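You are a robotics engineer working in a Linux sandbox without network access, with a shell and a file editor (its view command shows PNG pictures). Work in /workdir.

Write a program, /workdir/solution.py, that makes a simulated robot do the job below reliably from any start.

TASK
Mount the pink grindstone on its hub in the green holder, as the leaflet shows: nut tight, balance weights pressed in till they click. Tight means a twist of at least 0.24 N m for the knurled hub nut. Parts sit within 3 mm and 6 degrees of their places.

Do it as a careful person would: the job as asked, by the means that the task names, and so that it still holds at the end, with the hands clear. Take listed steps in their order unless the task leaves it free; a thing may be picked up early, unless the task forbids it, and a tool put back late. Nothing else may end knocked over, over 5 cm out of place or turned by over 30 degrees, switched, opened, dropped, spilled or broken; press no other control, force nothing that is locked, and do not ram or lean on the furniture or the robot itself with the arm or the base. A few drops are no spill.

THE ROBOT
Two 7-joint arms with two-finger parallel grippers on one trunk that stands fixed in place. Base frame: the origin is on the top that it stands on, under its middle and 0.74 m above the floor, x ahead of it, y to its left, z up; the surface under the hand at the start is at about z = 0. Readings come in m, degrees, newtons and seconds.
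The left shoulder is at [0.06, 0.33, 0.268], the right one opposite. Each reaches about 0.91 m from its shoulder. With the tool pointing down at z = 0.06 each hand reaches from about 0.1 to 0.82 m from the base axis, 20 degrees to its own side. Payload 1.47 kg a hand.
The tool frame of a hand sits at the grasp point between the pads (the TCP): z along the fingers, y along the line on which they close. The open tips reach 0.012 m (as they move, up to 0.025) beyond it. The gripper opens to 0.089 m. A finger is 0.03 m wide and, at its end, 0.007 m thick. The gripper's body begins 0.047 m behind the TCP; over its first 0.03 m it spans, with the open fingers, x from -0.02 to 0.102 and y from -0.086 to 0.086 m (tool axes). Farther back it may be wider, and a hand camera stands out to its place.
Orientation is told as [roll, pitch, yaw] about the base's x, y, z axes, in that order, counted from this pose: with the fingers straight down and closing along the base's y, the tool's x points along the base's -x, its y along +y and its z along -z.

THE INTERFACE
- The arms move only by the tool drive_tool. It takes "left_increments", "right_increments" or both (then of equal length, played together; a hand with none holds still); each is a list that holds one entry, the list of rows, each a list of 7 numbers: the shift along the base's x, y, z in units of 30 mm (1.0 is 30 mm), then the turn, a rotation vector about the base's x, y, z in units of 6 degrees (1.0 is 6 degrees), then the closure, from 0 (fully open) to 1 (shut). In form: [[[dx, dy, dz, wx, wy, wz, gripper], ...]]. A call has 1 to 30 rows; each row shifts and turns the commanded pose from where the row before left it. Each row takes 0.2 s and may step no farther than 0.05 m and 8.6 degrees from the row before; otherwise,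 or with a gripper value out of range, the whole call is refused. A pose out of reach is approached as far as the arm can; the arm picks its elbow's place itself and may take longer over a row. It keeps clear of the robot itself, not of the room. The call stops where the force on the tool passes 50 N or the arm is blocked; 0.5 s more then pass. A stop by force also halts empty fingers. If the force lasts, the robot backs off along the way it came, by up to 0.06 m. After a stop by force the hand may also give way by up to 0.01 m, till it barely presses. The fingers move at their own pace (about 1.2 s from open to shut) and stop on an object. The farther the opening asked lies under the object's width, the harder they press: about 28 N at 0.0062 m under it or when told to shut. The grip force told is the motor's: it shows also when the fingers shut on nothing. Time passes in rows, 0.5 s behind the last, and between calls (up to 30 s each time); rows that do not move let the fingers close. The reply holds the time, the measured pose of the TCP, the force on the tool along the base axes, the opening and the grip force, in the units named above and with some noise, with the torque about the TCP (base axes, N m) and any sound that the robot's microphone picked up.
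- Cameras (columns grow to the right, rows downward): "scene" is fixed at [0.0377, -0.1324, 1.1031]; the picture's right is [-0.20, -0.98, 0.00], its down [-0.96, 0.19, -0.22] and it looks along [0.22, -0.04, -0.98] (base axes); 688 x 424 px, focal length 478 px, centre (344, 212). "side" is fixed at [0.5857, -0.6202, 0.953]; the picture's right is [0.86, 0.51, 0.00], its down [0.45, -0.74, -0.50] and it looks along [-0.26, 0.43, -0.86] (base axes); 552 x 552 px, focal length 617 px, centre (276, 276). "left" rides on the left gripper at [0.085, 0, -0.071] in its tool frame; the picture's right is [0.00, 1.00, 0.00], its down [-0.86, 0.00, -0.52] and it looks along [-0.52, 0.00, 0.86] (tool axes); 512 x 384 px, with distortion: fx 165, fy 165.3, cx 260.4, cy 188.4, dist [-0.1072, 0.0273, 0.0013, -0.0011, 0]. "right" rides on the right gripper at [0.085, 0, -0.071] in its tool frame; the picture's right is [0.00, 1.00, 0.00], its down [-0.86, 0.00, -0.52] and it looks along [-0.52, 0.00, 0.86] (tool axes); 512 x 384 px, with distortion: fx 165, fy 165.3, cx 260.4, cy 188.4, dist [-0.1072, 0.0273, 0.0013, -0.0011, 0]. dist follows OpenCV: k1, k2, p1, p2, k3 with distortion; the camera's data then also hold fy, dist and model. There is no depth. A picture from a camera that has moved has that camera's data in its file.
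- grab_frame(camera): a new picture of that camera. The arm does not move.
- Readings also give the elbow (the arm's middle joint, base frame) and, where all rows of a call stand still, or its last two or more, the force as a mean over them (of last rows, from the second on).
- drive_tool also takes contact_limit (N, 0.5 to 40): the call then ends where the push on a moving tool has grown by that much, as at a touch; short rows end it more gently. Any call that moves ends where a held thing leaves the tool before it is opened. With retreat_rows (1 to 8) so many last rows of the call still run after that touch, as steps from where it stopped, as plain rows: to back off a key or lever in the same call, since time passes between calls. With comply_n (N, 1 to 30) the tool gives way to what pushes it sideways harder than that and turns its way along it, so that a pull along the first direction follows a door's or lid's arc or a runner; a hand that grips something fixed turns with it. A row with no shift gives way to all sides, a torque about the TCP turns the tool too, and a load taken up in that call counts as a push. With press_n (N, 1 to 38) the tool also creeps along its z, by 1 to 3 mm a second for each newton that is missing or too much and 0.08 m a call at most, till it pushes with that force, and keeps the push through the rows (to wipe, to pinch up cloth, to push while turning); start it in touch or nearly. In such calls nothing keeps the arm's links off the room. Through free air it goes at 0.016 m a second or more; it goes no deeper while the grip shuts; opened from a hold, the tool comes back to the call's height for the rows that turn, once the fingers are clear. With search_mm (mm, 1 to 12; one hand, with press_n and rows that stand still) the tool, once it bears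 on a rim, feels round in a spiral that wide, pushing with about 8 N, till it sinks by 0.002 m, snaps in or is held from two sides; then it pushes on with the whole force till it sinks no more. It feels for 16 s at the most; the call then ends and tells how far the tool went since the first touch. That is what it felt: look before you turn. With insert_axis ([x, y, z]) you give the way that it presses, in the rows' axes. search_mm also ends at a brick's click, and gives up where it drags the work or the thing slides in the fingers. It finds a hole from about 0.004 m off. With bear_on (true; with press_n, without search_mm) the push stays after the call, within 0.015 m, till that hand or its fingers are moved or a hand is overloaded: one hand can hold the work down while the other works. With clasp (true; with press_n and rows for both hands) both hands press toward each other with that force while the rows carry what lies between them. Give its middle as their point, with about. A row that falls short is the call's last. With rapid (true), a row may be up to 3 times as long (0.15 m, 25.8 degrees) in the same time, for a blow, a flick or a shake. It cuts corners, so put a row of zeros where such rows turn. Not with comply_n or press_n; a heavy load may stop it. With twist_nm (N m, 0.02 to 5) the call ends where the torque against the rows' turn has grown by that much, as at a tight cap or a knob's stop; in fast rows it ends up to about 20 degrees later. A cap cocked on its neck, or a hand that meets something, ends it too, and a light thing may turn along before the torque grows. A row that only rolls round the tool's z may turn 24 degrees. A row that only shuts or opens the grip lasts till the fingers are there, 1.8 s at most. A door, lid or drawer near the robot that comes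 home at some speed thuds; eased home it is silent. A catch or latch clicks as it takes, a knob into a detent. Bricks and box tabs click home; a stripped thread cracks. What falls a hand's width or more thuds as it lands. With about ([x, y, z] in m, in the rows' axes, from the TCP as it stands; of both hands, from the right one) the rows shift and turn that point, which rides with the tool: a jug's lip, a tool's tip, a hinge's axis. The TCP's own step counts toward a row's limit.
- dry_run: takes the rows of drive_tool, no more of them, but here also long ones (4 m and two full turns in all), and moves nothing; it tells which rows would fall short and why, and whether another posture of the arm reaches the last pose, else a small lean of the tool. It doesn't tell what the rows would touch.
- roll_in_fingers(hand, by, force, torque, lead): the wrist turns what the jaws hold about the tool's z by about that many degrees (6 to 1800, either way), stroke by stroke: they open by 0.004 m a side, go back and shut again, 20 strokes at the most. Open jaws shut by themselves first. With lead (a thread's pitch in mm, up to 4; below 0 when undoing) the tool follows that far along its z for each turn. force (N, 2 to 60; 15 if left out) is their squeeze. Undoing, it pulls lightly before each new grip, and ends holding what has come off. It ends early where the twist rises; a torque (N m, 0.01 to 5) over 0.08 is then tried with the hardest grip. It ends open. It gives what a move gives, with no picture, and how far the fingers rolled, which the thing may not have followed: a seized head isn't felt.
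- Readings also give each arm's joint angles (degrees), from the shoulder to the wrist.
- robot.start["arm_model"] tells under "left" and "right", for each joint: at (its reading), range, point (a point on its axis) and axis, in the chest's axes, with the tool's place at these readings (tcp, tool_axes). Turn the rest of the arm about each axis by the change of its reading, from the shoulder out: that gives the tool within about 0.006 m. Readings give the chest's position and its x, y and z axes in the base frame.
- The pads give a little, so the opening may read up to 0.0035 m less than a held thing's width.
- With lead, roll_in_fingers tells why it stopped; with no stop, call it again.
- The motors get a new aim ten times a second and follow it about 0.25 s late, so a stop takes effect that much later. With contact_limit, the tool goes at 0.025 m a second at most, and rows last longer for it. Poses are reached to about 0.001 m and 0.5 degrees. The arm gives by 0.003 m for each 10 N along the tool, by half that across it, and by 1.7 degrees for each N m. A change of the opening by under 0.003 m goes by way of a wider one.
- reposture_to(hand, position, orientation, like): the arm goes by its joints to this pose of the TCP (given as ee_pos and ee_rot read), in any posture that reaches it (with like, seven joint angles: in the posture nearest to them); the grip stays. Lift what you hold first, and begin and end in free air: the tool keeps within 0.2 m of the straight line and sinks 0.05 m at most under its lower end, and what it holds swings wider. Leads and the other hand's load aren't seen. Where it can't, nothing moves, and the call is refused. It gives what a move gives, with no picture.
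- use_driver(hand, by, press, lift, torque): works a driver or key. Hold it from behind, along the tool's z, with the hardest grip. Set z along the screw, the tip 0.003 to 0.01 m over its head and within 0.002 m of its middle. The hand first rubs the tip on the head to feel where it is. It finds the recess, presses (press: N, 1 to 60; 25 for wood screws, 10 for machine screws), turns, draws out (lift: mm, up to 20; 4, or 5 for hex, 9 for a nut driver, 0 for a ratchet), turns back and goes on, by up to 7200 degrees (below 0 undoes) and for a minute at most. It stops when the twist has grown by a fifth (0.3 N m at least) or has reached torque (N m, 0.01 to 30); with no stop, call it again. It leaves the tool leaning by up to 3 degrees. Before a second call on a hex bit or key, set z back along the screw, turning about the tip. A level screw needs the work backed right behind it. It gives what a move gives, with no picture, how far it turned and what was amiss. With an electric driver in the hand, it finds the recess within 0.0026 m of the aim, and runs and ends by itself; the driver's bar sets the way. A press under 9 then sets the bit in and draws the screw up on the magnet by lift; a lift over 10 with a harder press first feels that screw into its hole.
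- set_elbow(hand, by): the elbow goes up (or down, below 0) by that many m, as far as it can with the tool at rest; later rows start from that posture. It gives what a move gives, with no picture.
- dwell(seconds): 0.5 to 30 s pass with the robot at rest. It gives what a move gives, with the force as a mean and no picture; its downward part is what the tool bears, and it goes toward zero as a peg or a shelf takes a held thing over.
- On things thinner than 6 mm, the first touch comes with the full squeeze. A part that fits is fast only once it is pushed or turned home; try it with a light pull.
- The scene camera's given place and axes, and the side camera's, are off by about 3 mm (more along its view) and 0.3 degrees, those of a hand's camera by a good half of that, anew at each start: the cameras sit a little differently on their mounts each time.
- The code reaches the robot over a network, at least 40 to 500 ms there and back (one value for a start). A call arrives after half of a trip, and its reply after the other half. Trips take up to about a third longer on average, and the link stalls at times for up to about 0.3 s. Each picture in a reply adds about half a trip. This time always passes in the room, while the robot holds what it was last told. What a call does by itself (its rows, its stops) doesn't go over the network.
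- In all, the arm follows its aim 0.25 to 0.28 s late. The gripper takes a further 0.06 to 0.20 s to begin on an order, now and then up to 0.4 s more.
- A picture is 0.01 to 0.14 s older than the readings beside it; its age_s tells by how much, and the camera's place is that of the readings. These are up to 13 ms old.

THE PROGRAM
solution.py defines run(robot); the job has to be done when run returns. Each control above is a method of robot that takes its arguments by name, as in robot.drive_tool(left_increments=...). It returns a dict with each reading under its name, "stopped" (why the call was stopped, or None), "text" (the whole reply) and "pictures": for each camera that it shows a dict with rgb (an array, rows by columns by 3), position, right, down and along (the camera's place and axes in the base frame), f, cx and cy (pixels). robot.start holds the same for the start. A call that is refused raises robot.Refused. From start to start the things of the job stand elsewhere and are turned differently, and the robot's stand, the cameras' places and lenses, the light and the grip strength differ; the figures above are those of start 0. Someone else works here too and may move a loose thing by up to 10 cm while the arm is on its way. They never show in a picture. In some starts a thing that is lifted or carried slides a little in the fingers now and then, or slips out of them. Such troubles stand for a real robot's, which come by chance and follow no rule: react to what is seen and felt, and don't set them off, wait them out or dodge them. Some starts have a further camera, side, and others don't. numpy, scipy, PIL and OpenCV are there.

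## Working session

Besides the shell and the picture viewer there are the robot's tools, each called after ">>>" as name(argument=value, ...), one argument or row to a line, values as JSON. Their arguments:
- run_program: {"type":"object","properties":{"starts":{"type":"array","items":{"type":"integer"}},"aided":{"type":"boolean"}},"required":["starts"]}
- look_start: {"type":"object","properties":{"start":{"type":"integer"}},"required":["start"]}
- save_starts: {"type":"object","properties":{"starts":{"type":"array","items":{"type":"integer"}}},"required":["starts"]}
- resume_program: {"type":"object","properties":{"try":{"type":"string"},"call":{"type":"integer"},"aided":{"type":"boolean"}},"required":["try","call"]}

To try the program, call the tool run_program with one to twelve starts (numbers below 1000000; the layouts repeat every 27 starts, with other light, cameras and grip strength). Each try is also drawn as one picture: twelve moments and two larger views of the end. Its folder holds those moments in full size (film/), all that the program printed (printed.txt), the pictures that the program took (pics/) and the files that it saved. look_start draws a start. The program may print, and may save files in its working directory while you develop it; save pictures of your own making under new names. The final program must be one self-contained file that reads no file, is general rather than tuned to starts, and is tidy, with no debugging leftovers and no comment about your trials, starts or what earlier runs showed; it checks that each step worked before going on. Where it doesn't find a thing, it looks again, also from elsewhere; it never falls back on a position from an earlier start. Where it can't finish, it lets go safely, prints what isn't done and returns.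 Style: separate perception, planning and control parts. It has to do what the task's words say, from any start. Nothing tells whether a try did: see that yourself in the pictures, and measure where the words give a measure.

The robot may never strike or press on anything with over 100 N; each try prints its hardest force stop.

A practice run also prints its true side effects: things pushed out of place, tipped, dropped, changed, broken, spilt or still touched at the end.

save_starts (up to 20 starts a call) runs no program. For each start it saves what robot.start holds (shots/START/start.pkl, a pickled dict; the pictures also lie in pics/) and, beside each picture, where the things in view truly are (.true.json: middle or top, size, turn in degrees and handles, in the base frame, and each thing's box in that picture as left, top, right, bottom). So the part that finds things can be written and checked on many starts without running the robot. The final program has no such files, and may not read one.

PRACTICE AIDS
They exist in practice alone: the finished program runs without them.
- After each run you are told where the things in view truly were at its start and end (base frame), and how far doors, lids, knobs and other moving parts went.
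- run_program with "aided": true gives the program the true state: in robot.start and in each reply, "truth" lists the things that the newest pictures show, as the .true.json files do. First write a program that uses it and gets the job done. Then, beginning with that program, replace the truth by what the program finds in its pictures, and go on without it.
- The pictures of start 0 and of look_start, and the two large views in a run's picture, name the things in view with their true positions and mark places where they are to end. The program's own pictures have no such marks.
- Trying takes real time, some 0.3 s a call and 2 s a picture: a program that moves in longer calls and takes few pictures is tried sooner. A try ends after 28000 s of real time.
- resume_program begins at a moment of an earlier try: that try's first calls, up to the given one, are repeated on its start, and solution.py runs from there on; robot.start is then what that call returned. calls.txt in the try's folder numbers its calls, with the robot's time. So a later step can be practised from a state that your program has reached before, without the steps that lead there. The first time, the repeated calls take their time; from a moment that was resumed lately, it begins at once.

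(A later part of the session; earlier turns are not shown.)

```bash
cd /workdir; cat src/p8_job.py
```

```text
ATTEMPTS = 12
NUT_TORQUES = (0.32, 0.28)
# The hands' push on the stone; one that lies on the fingers would ride up them if it were pushed harder.
CRADLE_FORCE, CLASP_FORCE = 5.0, 18.0
# How high and how slanted a seated part may look; one that is not seated stands higher than that.
SEAT_TOLERANCES = {"hub": (0.005, 6), "blotter": (0.003, 6), "stone": (0.003, 4), "flange": (0.003, 7),
                   "nut": (0.003, 9)}


class Handler:
    """Takes up, carries and sets down parts with one hand."""

    def __init__(self, scout):
        self.scout, self.pilot, self.rig = scout, scout.pilot, scout.rig
        self.planner, self.bench = scout.planner, scout.bench

    def in_hand(self, hand):
        return self.pilot.held[hand].moved(self.rig.rotation(hand), self.rig.position(hand))

    def in_tool_axes(self, hand, part):
        return part.seen_from(self.rig.rotation(hand), self.rig.position(hand))

    def fetch(self, kind, seats):
        """Takes up a loose part of a kind so that it can go to one of the seats for its grip; gives the hand."""
        def onward(hand, held):
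            return self.planner.supposing(parts).placings(hand, held, seats(held))

        parts = self.scout.loose(kind)
        hand = self.take_up(parts, grips, onward)
        if hand is None:
            if not self.set_aside(parts[0], onward):
                self.nudge(parts[0])
            raise Setback(f"the {kind} first had to be moved to where there is more room")
        return hand

    def set_aside(self, part, onward=None):
        """Moves a loose part to a free spot on the bench, and as nearly upright as can be; tells whether it did."""
        planner = self.planner.supposing([part])
        for lean in sorted({0, 90, *part.shape.toppled}) if part.lying else (0,):
            places = planner.handy_places(part.kind, lean, onward)
            ways = partial(bench_grips, lean=lean) if part.lying else grips
            if hand := self.take_up([part], ways, partial(planner.settings, places)):
                if not self.set_down(hand, places):
                    raise Setback(f"the {hand} arm finds no way to a free spot")
                return True
        return False

    def nudge(self, part):
        """Pushes a part that no grip gets at into the open with a fingertip, and looks for it afresh."""
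        way, stances = self.planner.nudgings(part)
        if not part.on_stand and (stance := self.pilot.reach_any(stances)):
            rig, hand = self.rig, stance.hand
            self.scout.expect(part, self.scout.look(hand))
            rig.set_opening(hand, 0.0)
            rig.shift(hand, -(NUDGE_RISE + 0.002) * UP, contact_limit=3)
            rig.shift(hand, way, speed=0.01, press_n=2, insert_axis=[0, 0, -1], contact_limit=12)
            rig.move(hand, stance.position + way, speed=0.05)
            rig.set_opening(hand, part.shape.grip_width + JAW_ROOM)
        self.bench.phantoms.append(part)
        self.scout.lose(part)
        raise Setback(f"no hand could take up the {part.kind} at {part.middle.round(3)}")

    def turn_over(self, hand):
        """Lays aside a part that proves to be upside down in the hand, to be taken up the right way later."""
        self.lift(hand)
        self.pilot.held[hand] = held = self.pilot.held[hand].flipped()
        for lean in (90, 180):
            if self.set_down(hand, self.planner.handy_places(held.kind, lean)):
                return

    def set_down(self, hand, places):
        """Sets the held part down at one of the places on the bench; tells whether the hand got to any."""
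        if not self.pilot.reach_any(self.planner.settings(places, hand, self.pilot.held[hand])):
            return False
        self.check_grip(hand)
        level = places[0][0].foot * UP
        self.rig.shift(hand, -backing(self.rig.rotation(hand), self.rise(hand, level) - 0.006), contact_limit=5)
        self.lower(hand, level, 3)
        part = self.release(hand)
        part.foot[2] = level[2]
        self.bench.parts.append(part)
        self.scout.expect(part, self.scout.look(hand))
        return True

    def take_up(self, parts, ways, onward):
        """Takes up the handiest of the parts; gives the hand, or None."""
        spoilt = []
        for _ in range(5):
            plans = [(part, *plan) for part in parts
                     if (plan := self.planner.picking(part, ways(part), onward, spoilt))]
            if not plans:
                break
            part, stance, held = min(plans, key=lambda plan: plan[1].cost - 10 * plan[0].fallen)
            self.rig.set_opening(stance.hand, held.span + JAW_ROOM)
            if self.pilot.reach(stance) and self.grasp(part, stance, held):
                return stance.hand
            spoilt.append(stance)
        return None

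    def grasp(self, part, stance, held):
        """Goes down to a part, grips it and comes back up; tells whether it is in the hand."""
        rig, hand, rotation = self.rig, stance.hand, stance.rotation
        self.scout.expect(part, self.scout.look(hand))
        if not rig.reaches({hand: (part.foot - rotation @ held.foot, rotation)}):
            return False
        aloft = backing(rotation, part.shape.height * abs(part.axis[2]) * 0.5 + 0.018)
        rig.move(hand, part.foot - rotation @ held.foot + aloft, rotation)
        views = self.scout.look(hand)
        if self.scout.confirm(part, views):
            position = part.foot - rotation @ held.foot
            rig.align(hand, position, rotation, speed=0.025, contact_limit=5)
            leeway = 0.008 if part.kind == "blotter" else 0.003
            if np.linalg.norm(rig.position(hand) - position) < leeway and self.grip(hand, part, held):
                rig.shift(hand, LIFT_OFF * UP, speed=0.02)
                rig.move(hand, stance.position, rotation)
                self.pilot.check_hold(hand)
                return True
        rig.move(hand, stance.position, rotation)
        self.scout.expect(part, views)
        return False

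    def grip(self, hand, part, held):
        """Closes the fingers on a part, lightly on card; tells whether they have it."""
        squeeze = 0.003 if part.kind == "blotter" else 0.009
        self.rig.set_opening(hand, held.span - squeeze)
        if self.rig.grip_force(hand) < 5:
            self.rig.set_opening(hand, self.rig.opening(hand) - squeeze)
        across, _, along = self.in_tool_axes(hand, part).foot
        self.pilot.held[hand] = replace(held, foot=np.array([across, held.foot[1], along]))
        if not self.pilot.holds(hand):
            self.pilot.held[hand] = None
            self.rig.set_opening(hand, held.span + JAW_ROOM)
            return False
        self.bench.parts.remove(part)
        return True

    def check_grip(self, hand):
        """Measures how the part sits between the fingers."""
        views = self.scout.look(hand)
        self.pilot.check_hold(hand)
        part, _ = fit_held(views, self.in_hand(hand), self.rig.rotation(hand)[:, 1])
        self.pilot.held[hand] = self.in_tool_axes(hand, part)

    def bring(self, hand, seats, entry):
        """Takes the held part, upright, to just over the height at which it enters a seat; gives that seat.

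        A seat beside the holder's axis is approached from a little farther out, to pass the nut's edge.
        """
        options = seats(self.pilot.held[hand])
        stance = self.pilot.reach_any(self.planner.placings(hand, self.pilot.held[hand], options))
        if not stance:
            raise Setback(f"the {hand} arm finds no way to the place of the {self.pilot.held[hand].kind}")
        seat = min((foot for foot, _ in options), key=lambda foot: level_gap(foot, self.in_hand(hand).foot))
        for offset in (0.014 * UP + (seat - self.bench.holder.origin) * [0.1, 0.1, 0], 0.004 * UP):
            self.check_grip(hand)
            position = carried(seat, entry) + offset - stance.rotation @ self.pilot.held[hand].foot
            self.rig.align(hand, position, stance.rotation, speed=0.025, contact_limit=6)
        return seat

    def rise(self, hand, seat):
        """How far the held part is over its seat."""
        return self.in_hand(hand).foot[2] - seat[2]

    def lower(self, hand, seat, force):
        """Lowers the held part till it bears on something."""
        self.pilot.check_hold(hand)
        self.rig.feel([hand], -(self.rise(hand, seat) + 0.004) * UP, force)

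    def feel_in(self, hand, seat, force, search_mm=3):
        """Lowers the held part; if it bears on a rim, feels round for the way in. Tells whether it is in."""
        self.lower(hand, seat, force)
        if self.rise(hand, seat) > 0.003:
            self.rig.stand(hand, 3, press_n=force, search_mm=search_mm, insert_axis=[0, 0, -1])
        return self.rise(hand, seat) < 0.003

    def turn_in(self, hand, seat):
        """Lowers the held part; if it bears on a rim, turns it there slowly till it catches.

        A harder push would tilt it between the fingers.
        """
        rig, push = self.rig, {"press_n": 3, "insert_axis": [0, 0, -1]}
        self.lower(hand, seat, 3)
        angle = self.planner.swing(rig.stance(hand), seat, 100.0, rig.opening(hand))
        if self.rise(hand, seat) > 0.004 and angle:
            turns = turn(np.outer(np.linspace(0, angle, 2 * MOST_ROWS + 1)[1:], UP))
            rig.follow({hand: (seat + turns @ (rig.position(hand) - seat), turns @ rig.rotation(hand))},
                       twist_nm=0.08, **push)
            rig.stand(hand, 10, **push)

    def lift(self, hand):
        """Takes the held part straight up to the height at which it is carried."""
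        self.rig.shift(hand, (CARRY_HEIGHT - self.in_hand(hand).foot[2]) * UP, speed=0.025)

    def release(self, hand):
        """Lets go and rises clear; gives the part as it was last held."""
        part, rig = self.in_hand(hand), self.rig
        rig.set_opening(hand, self.pilot.held[hand].span + (0.008 if part.kind == "weight" else JAW_ROOM))
        self.pilot.held[hand] = None
        self.withdraw(hand)
        return part

    def withdraw(self, hand):
        rig = self.rig
        rig.shift(hand, backing(rig.rotation(hand), 0.015), speed=0.03)
        rig.shift(hand, max(CARRY_HEIGHT + 0.03 - rig.position(hand)[2], 0.005) * UP)

    def press(self, point, yaws, opening, force):
        """Feels down with the fingertips towards a point of the stack; tells how far over it they met something."""
        stance = self.pilot.reach_any(self.planner.pressings(point, yaws, opening))
        if not stance:
            raise Trouble("no hand gets over the stack to press on it")
        rig, hand = self.rig, stance.hand
        rig.set_opening(hand, opening)
        touching, way = point + tip_depth(opening) * UP, STUD_TOP + 0.008 - point[2]
        rig.align(hand, touching + way * UP, stance.rotation, contact_limit=5)
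        rig.feel([hand], -(way + 0.003 + 0.0003 * force) * UP, force)
        rise = rig.position(hand)[2] - touching[2]
        rig.move(hand, stance.position, speed=0.05)
        return rise

    def put_down(self, hand):
        """Sets whatever is still in the hand down on what is beneath it; gives the part as it was last held."""
        if self.pilot.holds(hand):
            self.rig.feel([hand], -(self.in_hand(hand).foot[2] + 0.004) * UP, 3, speed=0.02)
        return self.release(hand)


class StoneBearer:
    """Takes the stone from its rest to the hub between both hands."""

    def __init__(self, scout):
        self.scout, self.pilot, self.rig = scout, scout.pilot, scout.rig
        self.planner, self.bench = scout.planner, scout.bench
        self.cradle, self.stone, self.source = None, None, None

    def inward(self, hand):
        return unit(self.rig.rotation(hand)[:, 2] * [1, 1, 0])

    def go_to(self, foot, gap, speed, **options):
        ways = {hand: self.cradle.pose(hand, foot, gap)[0] - self.rig.position(hand) for hand in HANDS}
        return self.rig.move_both(ways, speed, **options)

    def squeeze(self, steps):
        """Brings the hands' push on the stone's rim to what its hold needs; tells whether that was reached."""
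        wanted = CRADLE_FORCE if self.cradle.touch < 0 else CLASP_FORCE
        for _ in range(steps):
            lacks = {hand: wanted + self.rig.force(hand) @ self.inward(hand) for hand in HANDS}
            if np.mean(list(lacks.values())) < 1.5:
                return True
            self.rig.move_both({hand: min(lacks[hand] / 2200, 0.003) * self.inward(hand) for hand in HANDS}, 0.01)
        return False

    def take(self, stone, cradle):
        """Lifts the stone; tells whether it came up."""
        rig, self.cradle, aloft = self.rig, cradle, carried(stone.foot, CRADLE_HEIGHT)
        for hand in HANDS:
            rig.set_opening(hand, cradle.opening)
            stance = self.planner.stance_at(hand, *cradle.pose(hand, aloft, cradle.free_gap))
            if not self.pilot.reach(stance, other_stays=hand == HANDS[1]):
                return False
        self.scout.expect(stone, self.scout.look(*HANDS))
        if not rig.reaches({hand: cradle.pose(hand, stone.foot, 0.0) for hand in HANDS}):
            return False
        self.go_to(stone.foot + 0.045 * UP, cradle.free_gap, 0.08)
        views = self.scout.look(*HANDS)
        if self.scout.confirm(stone, views) and not self.go_to(stone.foot, cradle.free_gap, 0.02, contact_limit=6):
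            if not self.go_to(stone.foot, 0.001, 0.02, contact_limit=6) and self.squeeze(10):
                self.bench.parts.remove(stone)
                self.stone, self.source = stone, stone.foot
                self.bear(stone.foot + 0.012 * UP, 0.015)
                self.check_hold()
                self.bear(aloft, 0.05)
                return True
            self.part_hands({hand: cradle.pose(hand, stone.foot, cradle.free_gap + 0.003)[0] for hand in HANDS})
        self.raise_hands()
        self.scout.expect(stone, views)
        return False

    def bear(self, foot, speed, swung=0.0):
        """Carries the stone to a place and a share of the swing.

        The robot stops when a finger loses touch; the hold is then checked before going on.
        """
        rig = self.rig
        for _ in range(ATTEMPTS):
            swing = np.mean([wrap(self.cradle.bearings[hand] + swung * self.cradle.swing - azimuth(-self.inward(hand)))
                             for hand in HANDS])
            held = [self.stone.seen_from(rig.rotation(hand), rig.position(hand)) for hand in HANDS]
            paths = rig.carrying(self.stone.foot, foot - self.stone.foot, swing * UP, speed)
            if not rig.reaches({hand: (places[-1], axes[-1]) for hand, (places, axes) in paths.items()}):
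                raise Setback("the arms cannot both reach the stone's next place")
            stopped = rig.follow(paths)
            self.stone = Part("stone", np.mean([part.moved(rig.rotation(hand), rig.position(hand)).foot
                                                for part, hand in zip(held, HANDS)], axis=0))
            if not stopped:
                return
            self.check_hold()
        raise Setback("the arms were stopped again and again while they carried the stone")

    def check_hold(self):
        """Renews the squeeze and measures how the stone lies between the hands."""
        felt = self.squeeze(3)
        guesses = [pose for sunk in (0.0, 0.004) for pose in leaning(self.stone.moved(np.eye(3), -sunk * UP), 5, 10)]
        stone, support = fit_part(self.scout.look(*HANDS), guesses, np.eye(3), 0.005, LEVEL)
        if support > 0.8 * LEAST_SUPPORT["stone"] and stone.foot[2] > self.stone.foot[2] - 0.008:
            self.stone = stone
        elif not felt:
            raise Setback("the stone is neither seen nor felt between the hands")

    def put_on(self):
        """Sets the lifted stone on the hub."""
        for height, speed in ((CRADLE_HEIGHT, 0.05), (STUD_TOP + 0.006, 0.02), (SPIGOT_TOP + 0.004, 0.02)):
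            self.check_hold()
            self.bear(self.bench.holder.origin + height * UP, speed, swung=1.0)
        self.put_down(STONE_SEAT)

    def put_back(self):
        """Sets the stone down on the hub if it is over that, or else where it came from; gives it as last held."""
        if level_gap(self.stone.foot, self.bench.holder.origin) < 0.01:
            return self.put_down(STONE_SEAT)
        if level_gap(self.stone.foot, self.source) > 0.004 and self.squeeze(4):
            with contextlib.suppress(Setback):
                self.bear(carried(self.source, CRADLE_HEIGHT), 0.03)
        return self.put_down(self.source[2])

    def put_down(self, height):
        """Lowers the stone till it bears on something, at a height at the latest; lets go and gives it as last held."""
        rig, stone, self.stone = self.rig, self.stone, None
        lowest = rig.position("left")[2] + height - 0.003 - stone.foot[2]
        apart = {hand: rig.position(hand) - (self.cradle.free_gap + 0.004) * self.inward(hand) for hand in HANDS}
        for _ in range(ATTEMPTS):
            stopped = rig.feel(HANDS, (lowest - rig.position("left")[2]) * UP, 8)
            if LOST_TOUCH not in (stopped or "") or rig.position("left")[2] < lowest + 0.006 or not self.squeeze(3):
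                break
        self.part_hands(apart)
        self.raise_hands()
        return stone

    def part_hands(self, goals):
        """A move ends where the fingers lose touch, so it is repeated."""
        for _ in range(4):
            ways = {hand: (goals[hand] - self.rig.position(hand)) * [1, 1, 0] for hand in HANDS}
            if max(map(np.linalg.norm, ways.values())) > 0.002:
                self.rig.move_both(ways, 0.01)

    def raise_hands(self):
        self.rig.move_both({hand: max(CRADLE_HEIGHT - self.rig.position(hand)[2], 0.005) * UP for hand in HANDS}, 0.06)


class Job:
    """The steps of the leaflet, each with a check of whether it worked."""

    def __init__(self, scout):
        self.scout, self.pilot, self.rig = scout, scout.pilot, scout.rig
        self.planner, self.bench = scout.planner, scout.bench
        self.handler, self.bearer = Handler(scout), StoneBearer(scout)
        self.failed_cradles, self.empty_holes, self.nut_is_tight = [], [], False

    def steps(self):
        """For each of STEP_NAMES, what is done and what tells whether it worked."""
        def blotter(seat):
            return partial(self.mount_blotter, seat), partial(self.inspect_ring, "blotter", seat)

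        return [(self.mount_hub, partial(self.inspect, "hub", HUB_SEAT)),
                blotter(LOWER_BLOTTER_SEAT),
                (self.mount_stone, partial(self.inspect_ring, "stone", STONE_SEAT)),
                blotter(UPPER_BLOTTER_SEAT),
                (self.mount_flange, partial(self.inspect_ring, "flange", FLANGE_SEAT)),
                (self.start_nut, partial(self.inspect, "nut", NUT_START)),
                (self.tighten_nut, self.inspect_nut),
                *[(self.mount_weight, self.inspect_weight)] * COUNTS["weight"]]

    def persist(self, act, check):
        """Repeats a step till its check is passed. A part that fell over the holder may be in its place."""
        for _ in range(ATTEMPTS):
            try:
                act()
            except Setback as setback:
                print(f"Setback: {setback}.")
                part = self.empty_hands()
                if part is None:
                    continue
                if level_gap(part.foot, self.bench.holder.origin) > 0.03:
                    self.scout.lose(part)
                    continue
            if check():
                return
        raise Trouble(f"{ATTEMPTS} attempts have failed")

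    def empty_hands(self):
        """Sets down what is held; gives the part as it was last held, or None."""
        for hand in HANDS:
            if self.pilot.held[hand]:
                return self.handler.put_down(hand)
        return self.bearer.put_back() if self.bearer.stone else None

    def stand_clear(self):
        self.empty_hands()
        for hand in HANDS:
            self.pilot.make_way(hand, spheres(self.bench.holder.origin + STUD_TOP * UP, 0.12))

    def on_axis(self, height):
        return lambda _: [(self.bench.holder.origin + height * UP, yaw) for yaw in YAWS]

    def in_holes(self, held):
        """The fingers stay on the weight's outer side."""
        flip = 180 * (held.middle[0] < 0)
        return [(hole, azimuth(hole - self.bench.holder.origin) + flip) for hole in self.empty_holes]

    def inspect(self, kind, seat):
        """Whether a part that was just let go sits at its height on the holder's axis."""
        origin, (most_rise, most_lean) = self.bench.holder.origin, SEAT_TOLERANCES[kind]
        part, support = fit_stacked(self.scout.circle_stack(2), kind, origin, spaced(seat, seat + 0.027, 0.003))
        if support < 0.8 * SURE_SUPPORT[kind]:
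            self.scout.lose(part)
            return False
        if level_gap(part.foot, origin) < 0.003 and -0.006 < part.foot[2] - seat < most_rise and part.lean < most_lean:
            part = Part(kind, origin + seat * UP, mounted=True)
        self.bench.parts.append(part)
        return part.mounted

    def inspect_ring(self, kind, seat):
        """As inspect, but a part that has caught on the spigot is first pushed down."""
        origin = self.bench.holder.origin
        if self.inspect(kind, seat):
            return True
        for part in self.bench.loose(kind):
            if level_gap(part.middle, origin) < 0.008:
                yaws = YAWS[np.abs(wrap(YAWS + 90 - azimuth(part.axis), 180)) < (40 if part.lean > 5 else 91)]
                self.handler.press(origin + (seat + part.shape.height) * UP, yaws, SHAPES["hub"].grip_width + 0.009,
                                   5 if kind == "blotter" else 10)
                self.bench.parts.remove(part)
                return self.inspect(kind, seat)
        return False

    def mount_hub(self):
        """The square foot is hidden under the hub, so its way into the socket is found by turning."""
        handler, seats = self.handler, self.on_axis(HUB_SEAT)
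        if (hub := self.scout.loose("hub")[0]).lying and not handler.set_aside(hub):
            handler.nudge(hub)
        hand = handler.fetch("hub", seats)
        handler.turn_in(hand, handler.bring(hand, seats, COLLAR_TOP))
        handler.release(hand)

    def mount_blotter(self, height):
        handler, seats = self.handler, self.on_axis(height)
        hand = handler.fetch("blotter", seats)
        handler.lower(hand, handler.bring(hand, seats, SPIGOT_TOP), 5)
        handler.release(hand)

    def clear_round_holder(self):
        """Moves away the loose parts that the mounted stone would make hard to get at."""
        if any(map(self.bench.misses, COUNTS)):
            self.scout.search_near(self.bench.holder.origin)
        for part in self.bench.loose():
            if part.kind != "stone" and not part.on_stand and level_gap(part.middle, self.bench.holder.origin) < 0.16:
                effort = self.planner.later_effort(part, grips(part))
                if effort > 3.5 and not self.handler.set_aside(part) and effort == np.inf:
                    self.handler.nudge(part)

    def mount_stone(self):
        self.clear_round_holder()
        stone = self.scout.loose("stone")[0]
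        cradle = self.planner.cradling(stone, self.failed_cradles)
        if cradle is None:
            nearest = sorted(self.bench.loose(), key=lambda part: level_gap(part.middle, stone.middle))[1:3]
            if not any(level_gap(part.middle, stone.middle) < 0.2 and self.handler.set_aside(part) for part in nearest):
                self.scout.lose(stone)
            raise Setback("there was no room for both hands beside the stone")
        if not self.bearer.take(stone, cradle):
            self.failed_cradles.append(cradle)
            raise Setback("the hands got no hold of the stone")
        self.bearer.put_on()

    def mount_flange(self):
        """A flange that has fallen may have landed with its holes down."""
        handler, seats = self.handler, self.on_axis(FLANGE_SEAT)
        hand = handler.fetch("flange", seats)
        seat = handler.bring(hand, seats, SPIGOT_TOP)
        if "flange" in self.pilot.slipped_kinds and find_holes(self.scout.look(hand), handler.in_hand(hand))[1] < 0.07:
            handler.turn_over(hand)
            raise Setback("the flange showed no holes on top")
        handler.feel_in(hand, seat, 6)
        handler.release(hand)

    def start_nut(self):
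        """Only the nut's foot takes the thread; a nut that slides over it is laid aside to be turned over."""
        handler, seats = self.handler, self.on_axis(NUT_START)
        hand = handler.fetch("nut", seats)
        seat = handler.bring(hand, seats, STUD_TOP)
        handler.feel_in(hand, seat, 5)
        if handler.rise(hand, seat) < -0.002:
            handler.lower(hand, seat - 0.004 * UP, 5)
        if handler.rise(hand, seat) < -0.0055:
            handler.turn_over(hand)
            raise Setback("the nut slid over the thread")
        handler.release(hand)

    def tighten_nut(self):
        """Rolls the nut down; the lesser torque is for fingers that slip before the greater one."""
        rig, nut = self.rig, self.bench.stack("nut")[0]
        held, _ = next(grips(nut))
        stance = self.pilot.reach_any([
            replace(stance, cost=stance.cost + abs(stance.joints[6]) / 200)
            for hand in HANDS for stance in self.planner.placings(hand, held, self.on_axis(NUT_SEAT)(held))])
        if not stance:
            raise Trouble("no hand gets over the nut")
        hand = stance.hand
        rig.set_opening(hand, nut.shape.grip_width + JAW_ROOM)
        rig.align(hand, nut.foot - stance.rotation @ held.foot, stance.rotation, speed=0.025, contact_limit=5)
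        self.nut_is_tight = any(rig.screw(hand, torque) for torque in NUT_TORQUES)
        nut.foot[2] = max((rig.position(hand) + rig.rotation(hand) @ held.foot)[2], NUT_SEAT)
        self.handler.withdraw(hand)

    def inspect_nut(self):
        """Whether the tight nut bears on the flange; the flange's holes are found in the same views."""
        views, nut = self.scout.circle_stack(3), self.bench.stack("nut")[0]
        seen, _ = fit_stacked(views, "nut", self.bench.holder.origin, spaced(NUT_SEAT, STUD_TOP, 0.003))
        nut.foot[2] = max(seen.foot[2], NUT_SEAT)
        holes, clearness = find_holes(views, self.bench.stack("flange")[0])
        self.empty_holes = list(holes * [1, 1, 0] + WEIGHT_SEAT * UP)
        return self.nut_is_tight and nut.foot[2] < NUT_SEAT + 0.0025 and clearness > 0.1

    def mount_weight(self):
        """A weight that does not go in may be held aslant or upside down; it is laid down to be taken up afresh."""
        handler = self.handler
        self.rig.sounds.clear()
        hand = handler.fetch("weight", self.in_holes)
        for search_mm in (3, 4, 5):
            seat = handler.bring(hand, self.in_holes, NUT_SEAT)
            if handler.feel_in(hand, seat, 10, search_mm) or self.rig.heard_click():
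                handler.release(hand)
                return
            handler.lift(hand)
        handler.set_down(hand, self.planner.handy_places("weight", 50))
        raise Setback("the weight did not go into its hole")

    def inspect_weight(self):
        """Whether a further weight stands in a hole and has clicked; it is pressed home if it has not yet."""
        views = self.scout.circle_stack(2)
        weights = [Part("weight", hole, mounted=True) for hole in self.empty_holes]
        supports = [fit_resting(views, [weight], 0.002)[1] for weight in weights]
        weight = weights[int(np.argmax(supports))]
        if not self.rig.heard_click() and not (max(supports) > LEAST_SUPPORT["weight"] and self.press_home(weight)):
            self.scout.lose(weight)
            return False
        if any("pop" in sound for sound in self.rig.sounds):
            for earlier in self.bench.stack("weight"):
                self.press_home(earlier)
        self.bench.parts.append(weight)
        del self.empty_holes[weights.index(weight)]
        return True

    def press_home(self, weight):
        """Presses on a weight with shut fingertips that miss the nut; tells whether it clicked or is that deep."""
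        outward = azimuth(weight.foot - self.bench.holder.origin)
        point = weight.foot + weight.shape.height * UP + 0.011 * heading(outward)
        for force in (14, 24):
            rise = self.handler.press(point, outward + np.array([0.0, 180.0]), 0.0, force)
            if self.rig.heard_click():
                return True
        return abs(rise) < 0.002


STEP_NAMES = ("hub into the holder", "first blotter on", "stone on", "second blotter on", "outer flange on",
              "nut on the stud", "nut tight", "first weight in", "second weight in", "third weight in")


def run(robot):
    job, done = None, 0
    try:
        rig = Rig(robot)
        bench, views = find_bench(rig)
        job = Job(Scout(Pilot(rig, Planner(rig.chains, bench))))
        job.scout.survey(views)
        for act, check in job.steps():
            job.persist(act, check)
            print(f"Done: {STEP_NAMES[done]}.")
            done += 1
    except (Trouble, robot.Refused) as trouble:
        print(f"Stopped: {trouble}. Not done: {', '.join(STEP_NAMES[done:])}.")
    finally:
        if job:
            job.stand_clear()
```

```bash
cd /workdir; cat w/dbg.py; echo ------; cat w/trace.py; echo ------; cat w/drop_all.py; echo -----; cat w/sm.py; echo ----; cat w/ws.py
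```

```text
# ---- development wrapper ----
import pickle, time, traceback, builtins
np.set_printoptions(precision=4, suppress=True, linewidth=220)
DBG = {'n': 0, 'calls': 0, 'truth': {}, 'tag': '', 'cpu': time.process_time()}
def log(*a):
    with open('log.txt', 'a') as f: builtins.print(*a, file=f)
def print(*a):
    log('##', *a); builtins.print(*a)
_call, _view = Rig.call, Rig.view
def _where():
    return '/'.join(f.name for f in traceback.extract_stack() if f.name not in ('run', '<module>', '_dview', '_where', 'look', '<listcomp>', '<lambda>', '_w', 'main', '_dcall') and 'solution' in f.filename)
def _dcall(self, control, **a):
    cpu = time.process_time() - DBG['cpu']
    if cpu > 3: log('   cpu %.1f' % cpu)
    try:
        r = _call(self, control, **a)
    except self.robot.Refused as e:
        log('   REFUSED', control, a if control != 'drive_tool' else '', str(e)[:300]); raise
    finally: DBG['cpu'] = time.process_time()
    DBG['calls'] += 1
    if control == 'grab_frame':
        DBG['truth'] = r.get('truth')
        return r
    hs = [h for h in HANDS if h + '_increments' in a or a.get('hand') == h]
    if hs: DBG['hs'] = hs
    for h in DBG.get('hs', []):
        log(f"   {r['time_s']:6.1f} {control[:5]} {h[0]}", ' '.join(f'{k}={v}' for k, v in a.items() if not k.endswith('ments') and k not in ('hand', 'position', 'orientation', 'like', 'about', 'insert_axis', 'seconds')),
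              (np.array(r[h + '_ee_pos']) * 1000).round(1), r[h + '_ee_rot'], 'F', r[h + '_contact_force'], 'Mz', r[h + '_moment'][2], 'w', r[h + '_gripper_width'], r[h + '_gripper_force'],
              ('dq%.0f' % np.abs(np.array(a['like']) - r[h + '_joint angles']).max()) if 'like' in a else '', 'STOP ' + r['stopped'][:160] if r['stopped'] else '')
    for l in r['text'].split('\n'):
        if l and not l.startswith(('left_', 'right_', 'chest', 'time_s', 'stopped')) and 'joints allow' not in l: log('      >', l[:250])
    return r
def _dview(self, camera, picture):
    v = _view(self, camera, picture)
    truth = DBG['truth'] if DBG['calls'] else self.robot.start.get('truth')
    v.id = DBG['n']; DBG['n'] += 1; v.truth = truth
    p = {k: x for k, x in picture.items() if k != 'rgb'}; p['png'] = cv2.imencode('.png', picture['rgb'])[1].tobytes()
    p['position'] = v.given_origin; p.update(zip(CAMERA_AXES, v.given_axes))
    tag = DBG['tag'] or _where()
    pickle.dump(dict(camera=camera, picture=p, links=v.links, hands=v.hands, colour=v.bench_colour, error=self.mount_errors.get(camera), truth=truth, tag=tag, time=self.state['time_s']), open(f'v{v.id:03d}.pkl', 'wb'))
    log(f'   view {v.id} {camera} {tag}')
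    return v
Rig.call, Rig.view = _dcall, _dview
KIND = {'wheel hub': 'hub', 'blue card blotter': 'blotter', 'pink grindstone': 'stone', 'outer flange': 'flange', 'knurled hub nut': 'nut', 'brass balance weight': 'weight'}
def truepart(t):
    k = KIND[t['name']]; c = np.array(t['centre'])
    if t['tilt'] > 45:
        ax = heading(float(t['yaw']) - 90); return Part(k, c - ax * SHAPES[k].height / 2, ax)
    return Part(k, np.array([c[0], c[1], t['foot_top_z'][0]]))
------

def _tr(kind, near):
    T = [t for t in DBG['truth'] or [] if KIND.get(t['name']) == kind]
    if not T: return ''
    t = min(T, key=lambda t: np.linalg.norm(t['centre'] - near))
    return f"ERR {((near - t['centre']) * 1000).round(1)} tilt {t['tilt']} yaw {t['yaw']}"
def _ps(p): return f"{p.kind} {(p.foot * 1000).round(1)} ax {np.degrees(p.axis[:2]).round(1)}"
def _wrapfit(name):
    f = globals()[name]
    def _w(*a, **k):
        r = f(*a, **k)
        who = traceback.extract_stack()[-2].name
        if who not in ('find_parts', 'fit_resting', 'fit_held', 'fit_stacked') and not (who in ('strayed', '<listcomp>') and r[1] > 0.8 * LEAST_SUPPORT[r[0].kind]):
            log('   FIT', who, _ps(r[0]), 's%.2f' % r[1], _tr(r[0].kind, r[0].middle))
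        return r
    globals()[name] = _w
for _n in ('fit_resting', 'fit_held', 'fit_stacked', 'fit_part'): _wrapfit(_n)
def _show(x):
    if isinstance(x, Part): return _ps(x)
    if isinstance(x, Stance): return f"{x.hand} {(x.position * 1000).round()} yaw {wrap(azimuth(x.rotation[:, 1]) - 90):.0f} pitch {np.degrees(np.arctan2(x.rotation[2, 0], -x.rotation[2, 2])):.0f} c{x.cost:.1f}"
    if isinstance(x, (list, tuple)): return '[' + '; '.join(map(_show, x)) + ']'
    if isinstance(x, View): return 'v%d' % x.id
    if isinstance(x, (float, np.floating)): return '%.4f' % x
    return str(x) if isinstance(x, (str, int, bool, np.bool_, np.ndarray, Cradle, type(None))) else '.'
def _wrapm(cls, name, before=True):
    f = getattr(cls, name) if cls else globals()[name]
    def _w(*a, **k):
        if before: log('>>', name, _show(a[1:]))
        r = f(*a, **k)
        if r is not None: log('<<', name, _show(r))
        return r
    setattr(cls, name, _w) if cls else globals().__setitem__(name, _w)
for _c, _ns in ((Handler, 'grasp set_aside nudge release press'), (Rig, 'feel_way'), (Scout, 'search_near search_bench'), (Bench, 'note'), (StoneBearer, 'take'), (Job, 'inspect inspect_weight inspect_nut press_home')):
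    for _n in _ns.split(): _wrapm(_c, _n)
for _c, _ns in ((Handler, 'rise'), (None, 'find_holes')):
    for _n in _ns.split(): _wrapm(_c, _n, False)
_cal = calibrate
def calibrate(views, holder):
    r = _cal(views, holder); log('CALIB', r)
    pickle.dump(dict(holder=(r[0].origin, r[0].yaw), errors=r[1]), open('calib.pkl', 'wb'))
    return r
_conf = Scout.confirm
def _w(part, views):
    log('   SHARE', part.kind, '%.2f' % share_in_sight(views, part)); return _conf(part, views)
Scout.confirm = staticmethod(_w)
_cg = Handler.check_grip
def _w(self, hand):
    h = self.pilot.held[hand]; _cg(self, hand); g = self.pilot.held[hand]
    log('   HELD', h.kind, 'moved', ((g.middle - h.middle) * 1000).round(1), 'pitch %.1f -> %.1f' % (pitch_of(h), pitch_of(g)), 'before:', _tr(h.kind, h.moved(self.rig.rotation(hand), self.rig.position(hand)).middle))
Handler.check_grip = _w
import resource
def print(*a):
    log('##', *a)
    log('   MEM', resource.getrusage(0).ru_maxrss // 1024, 'cpu %.0f' % resource.getrusage(0).ru_utime)
    if not str(a[0]).lower().startswith('done'): builtins.print(*a)
_run = run
def run(robot):
    try: _run(robot)
    except Exception:
        log(traceback.format_exc()); builtins.print('CRASH', traceback.format_exc().splitlines()[-1])
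------

DROP = {}
def _fall(rig, hand, why, way=np.zeros(3)):
    held = DROP['pilot'].held[hand]; ask = rig.asked_opening[hand]; DROP['phase'] = None
    print(f'DROP {held.kind} {why} {rig.position(hand).round(2)}')
    rig.asked_opening[hand] = min(held.span + 0.008, FULL_OPENING)
    rig.follow({hand: rig.line(hand, rig.position(hand) + way, None, np.array([.25, .5, .75, 1]))})
    rig.set_opening(hand, ask)
_grip = Handler.grip
def _w(self, hand, part, held):
    DROP['pilot'] = self.pilot; r = _grip(self, hand, part, held)
    if 'rng' not in DROP:
        DROP['rng'] = np.random.default_rng(int(self.rig.robot.start['pictures']['scene']['rgb'].sum()))
        DROP['todo'] = ['hub', 'blotter', 'nut', 'weight', 'flange']; DROP['skip'] = DROP['rng'].random() < 0.5
    DROP['phase'] = None
    if r and part.kind == 'blotter' and DROP['skip']: DROP['skip'] = False
    elif r and part.kind in DROP['todo']:
        DROP['todo'].remove(part.kind); DROP['phase'] = DROP['rng'].choice(['lift', 'carry', 'over'], p=[.25, .5, .25])
        if DROP['phase'] == 'lift':
            p = self.rig.position(hand); self.rig.shift(hand, LIFT_OFF * UP, speed=0.02)
            self.rig.shift(hand, backing(self.rig.rotation(hand), DROP['rng'].uniform(0.01, 0.09)))
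            _fall(self.rig, hand, 'lift')
    return r
Handler.grip = _w
_cg2 = Handler.check_grip
def _w(self, hand):
    if DROP.get('phase') == 'over': _fall(self.rig, hand, 'over')
    return _cg2(self, hand)
Handler.check_grip = _w
_rep = Rig.reposture
def _w(rig, stance):
    hand = stance.hand
    if DROP.get('phase') == 'carry' and DROP['pilot'].held[hand]:
        rng = DROP['rng']; u = rng.uniform(0.0, 1.0); q0 = rig.joints()[hand]; q = q0 + u * (stance.joints - q0)
        p, R, _, _ = rig.chains[hand].forward(np.array([q, q + 0.05 * (stance.joints - q0)]))
        if _rep(rig, Stance(hand, p[0], R[0], q)):
            _fall(rig, hand, f'{u:.2f}', unit((p[1] - p[0]) * [1, 1, 0]) * rng.uniform(0.0, 0.06))
    return _rep(rig, stance)
Rig.reposture = _w
-----
import sys,glob,re
for d in sorted(glob.glob(f'/workdir/runs/{sys.argv[1]}_start*'),key=lambda d:int(d.split('start')[-1])):
    o=[]
    for l in open(d+'/log.txt'):
        l=l.strip()
        if l.startswith('## Done'): o.append('|')
        elif l.startswith('## Setback'): o.append('{'+l[12:70]+'}')
        elif l.startswith('##'): o.append('{'+l[3:90]+'}')
        elif l.startswith('>> grasp'): m=re.search(r'\[(\w\w).*?; (\w).*pitch (-?\d+)',l);o.append(m[1]+':'+m[2]+m[3])
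        elif l.startswith('>> take'): o.append('st:'+re.search(r'touch=([-.\d]+)',l)[1])
        elif l.startswith('<<') and l.endswith('False'): o.append('!'+l.split()[1])
        elif l.startswith(('>> set_aside','>> nudge','>> search','>> press','>> feel_way')): o.append(l.split()[1])
        elif 'search_mm' in l: o.append('srch')
        elif l.startswith('> heard'): o.append('('+l[9:]+')')
        elif l.startswith('HELD'):
            m=re.search(r'moved \[(.*?)\]',l);v=max(abs(float(x)) for x in m[1].split())
            if v>1.5: o.append('slid%.0f'%v)
        elif l.startswith('REFUSED'): o.append('REF')
        elif 'STOP' in l and not re.search('force on the tool|sank|twist at|torque grew|held thing',l): o.append('STOP:'+l.split('STOP')[1][:60])
        elif 'Traceback' in l: o.append('CRASH')
    print(d.split('start')[-1],*o)
----
import glob,re,collections
C=collections.Counter();K={}
for d in sorted(glob.glob('/workdir/runs/0[34]*')):
    try: T=open(d+'/log.txt').read()
    except FileNotFoundError: continue
    for kind in ('weight','nut','flange'):
      for seg in T.split('>> grasp ['+kind)[1:]:
        seg=seg.split('>> grasp')[0]
        if '<< grasp True' not in seg or 'DROP' in seg or 'slipped' in seg or '>> inspect' not in seg: continue
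        o=[]
        for l in seg.split('<< grasp True')[1].split('\n'):
            if l.startswith('<< rise'):
                r='r%.0f'%(1000*float(l.split()[2]))
                if not o or o[-1]!=r: o.append(r)
            elif 'contact_limit=6' in l and 'STOP' in l: o.append('HIT')
            elif 'search_mm' in l: o.append('srch')
            elif 'heard' in l: o.append(l.split()[-1])
            elif 'HELD' in l:
                v=max(abs(float(x)) for x in re.search(r'moved \[(.*?)\]',l)[1].split());e=re.search(r'ERR \[(.*?)\] tilt (\d+)',l)
                if v>1.5 or e and (int(e[2])>6 or abs(float(e[1].split()[2]))>2): o.append('slid%.0f(true %s,t%s)'%(v,e and e[1].split()[2],e and e[2]))
            elif l.startswith('>> press'): o.append(l.split()[1])
            elif l.startswith('<< inspect'): o.append(l.split()[2]);break
        C[kind]+=1
        s=' '.join(o)
        if re.search('HIT|slid|press|False',s) or s.count('srch')>1: print(d[-12:],kind,s)
print(C)
```

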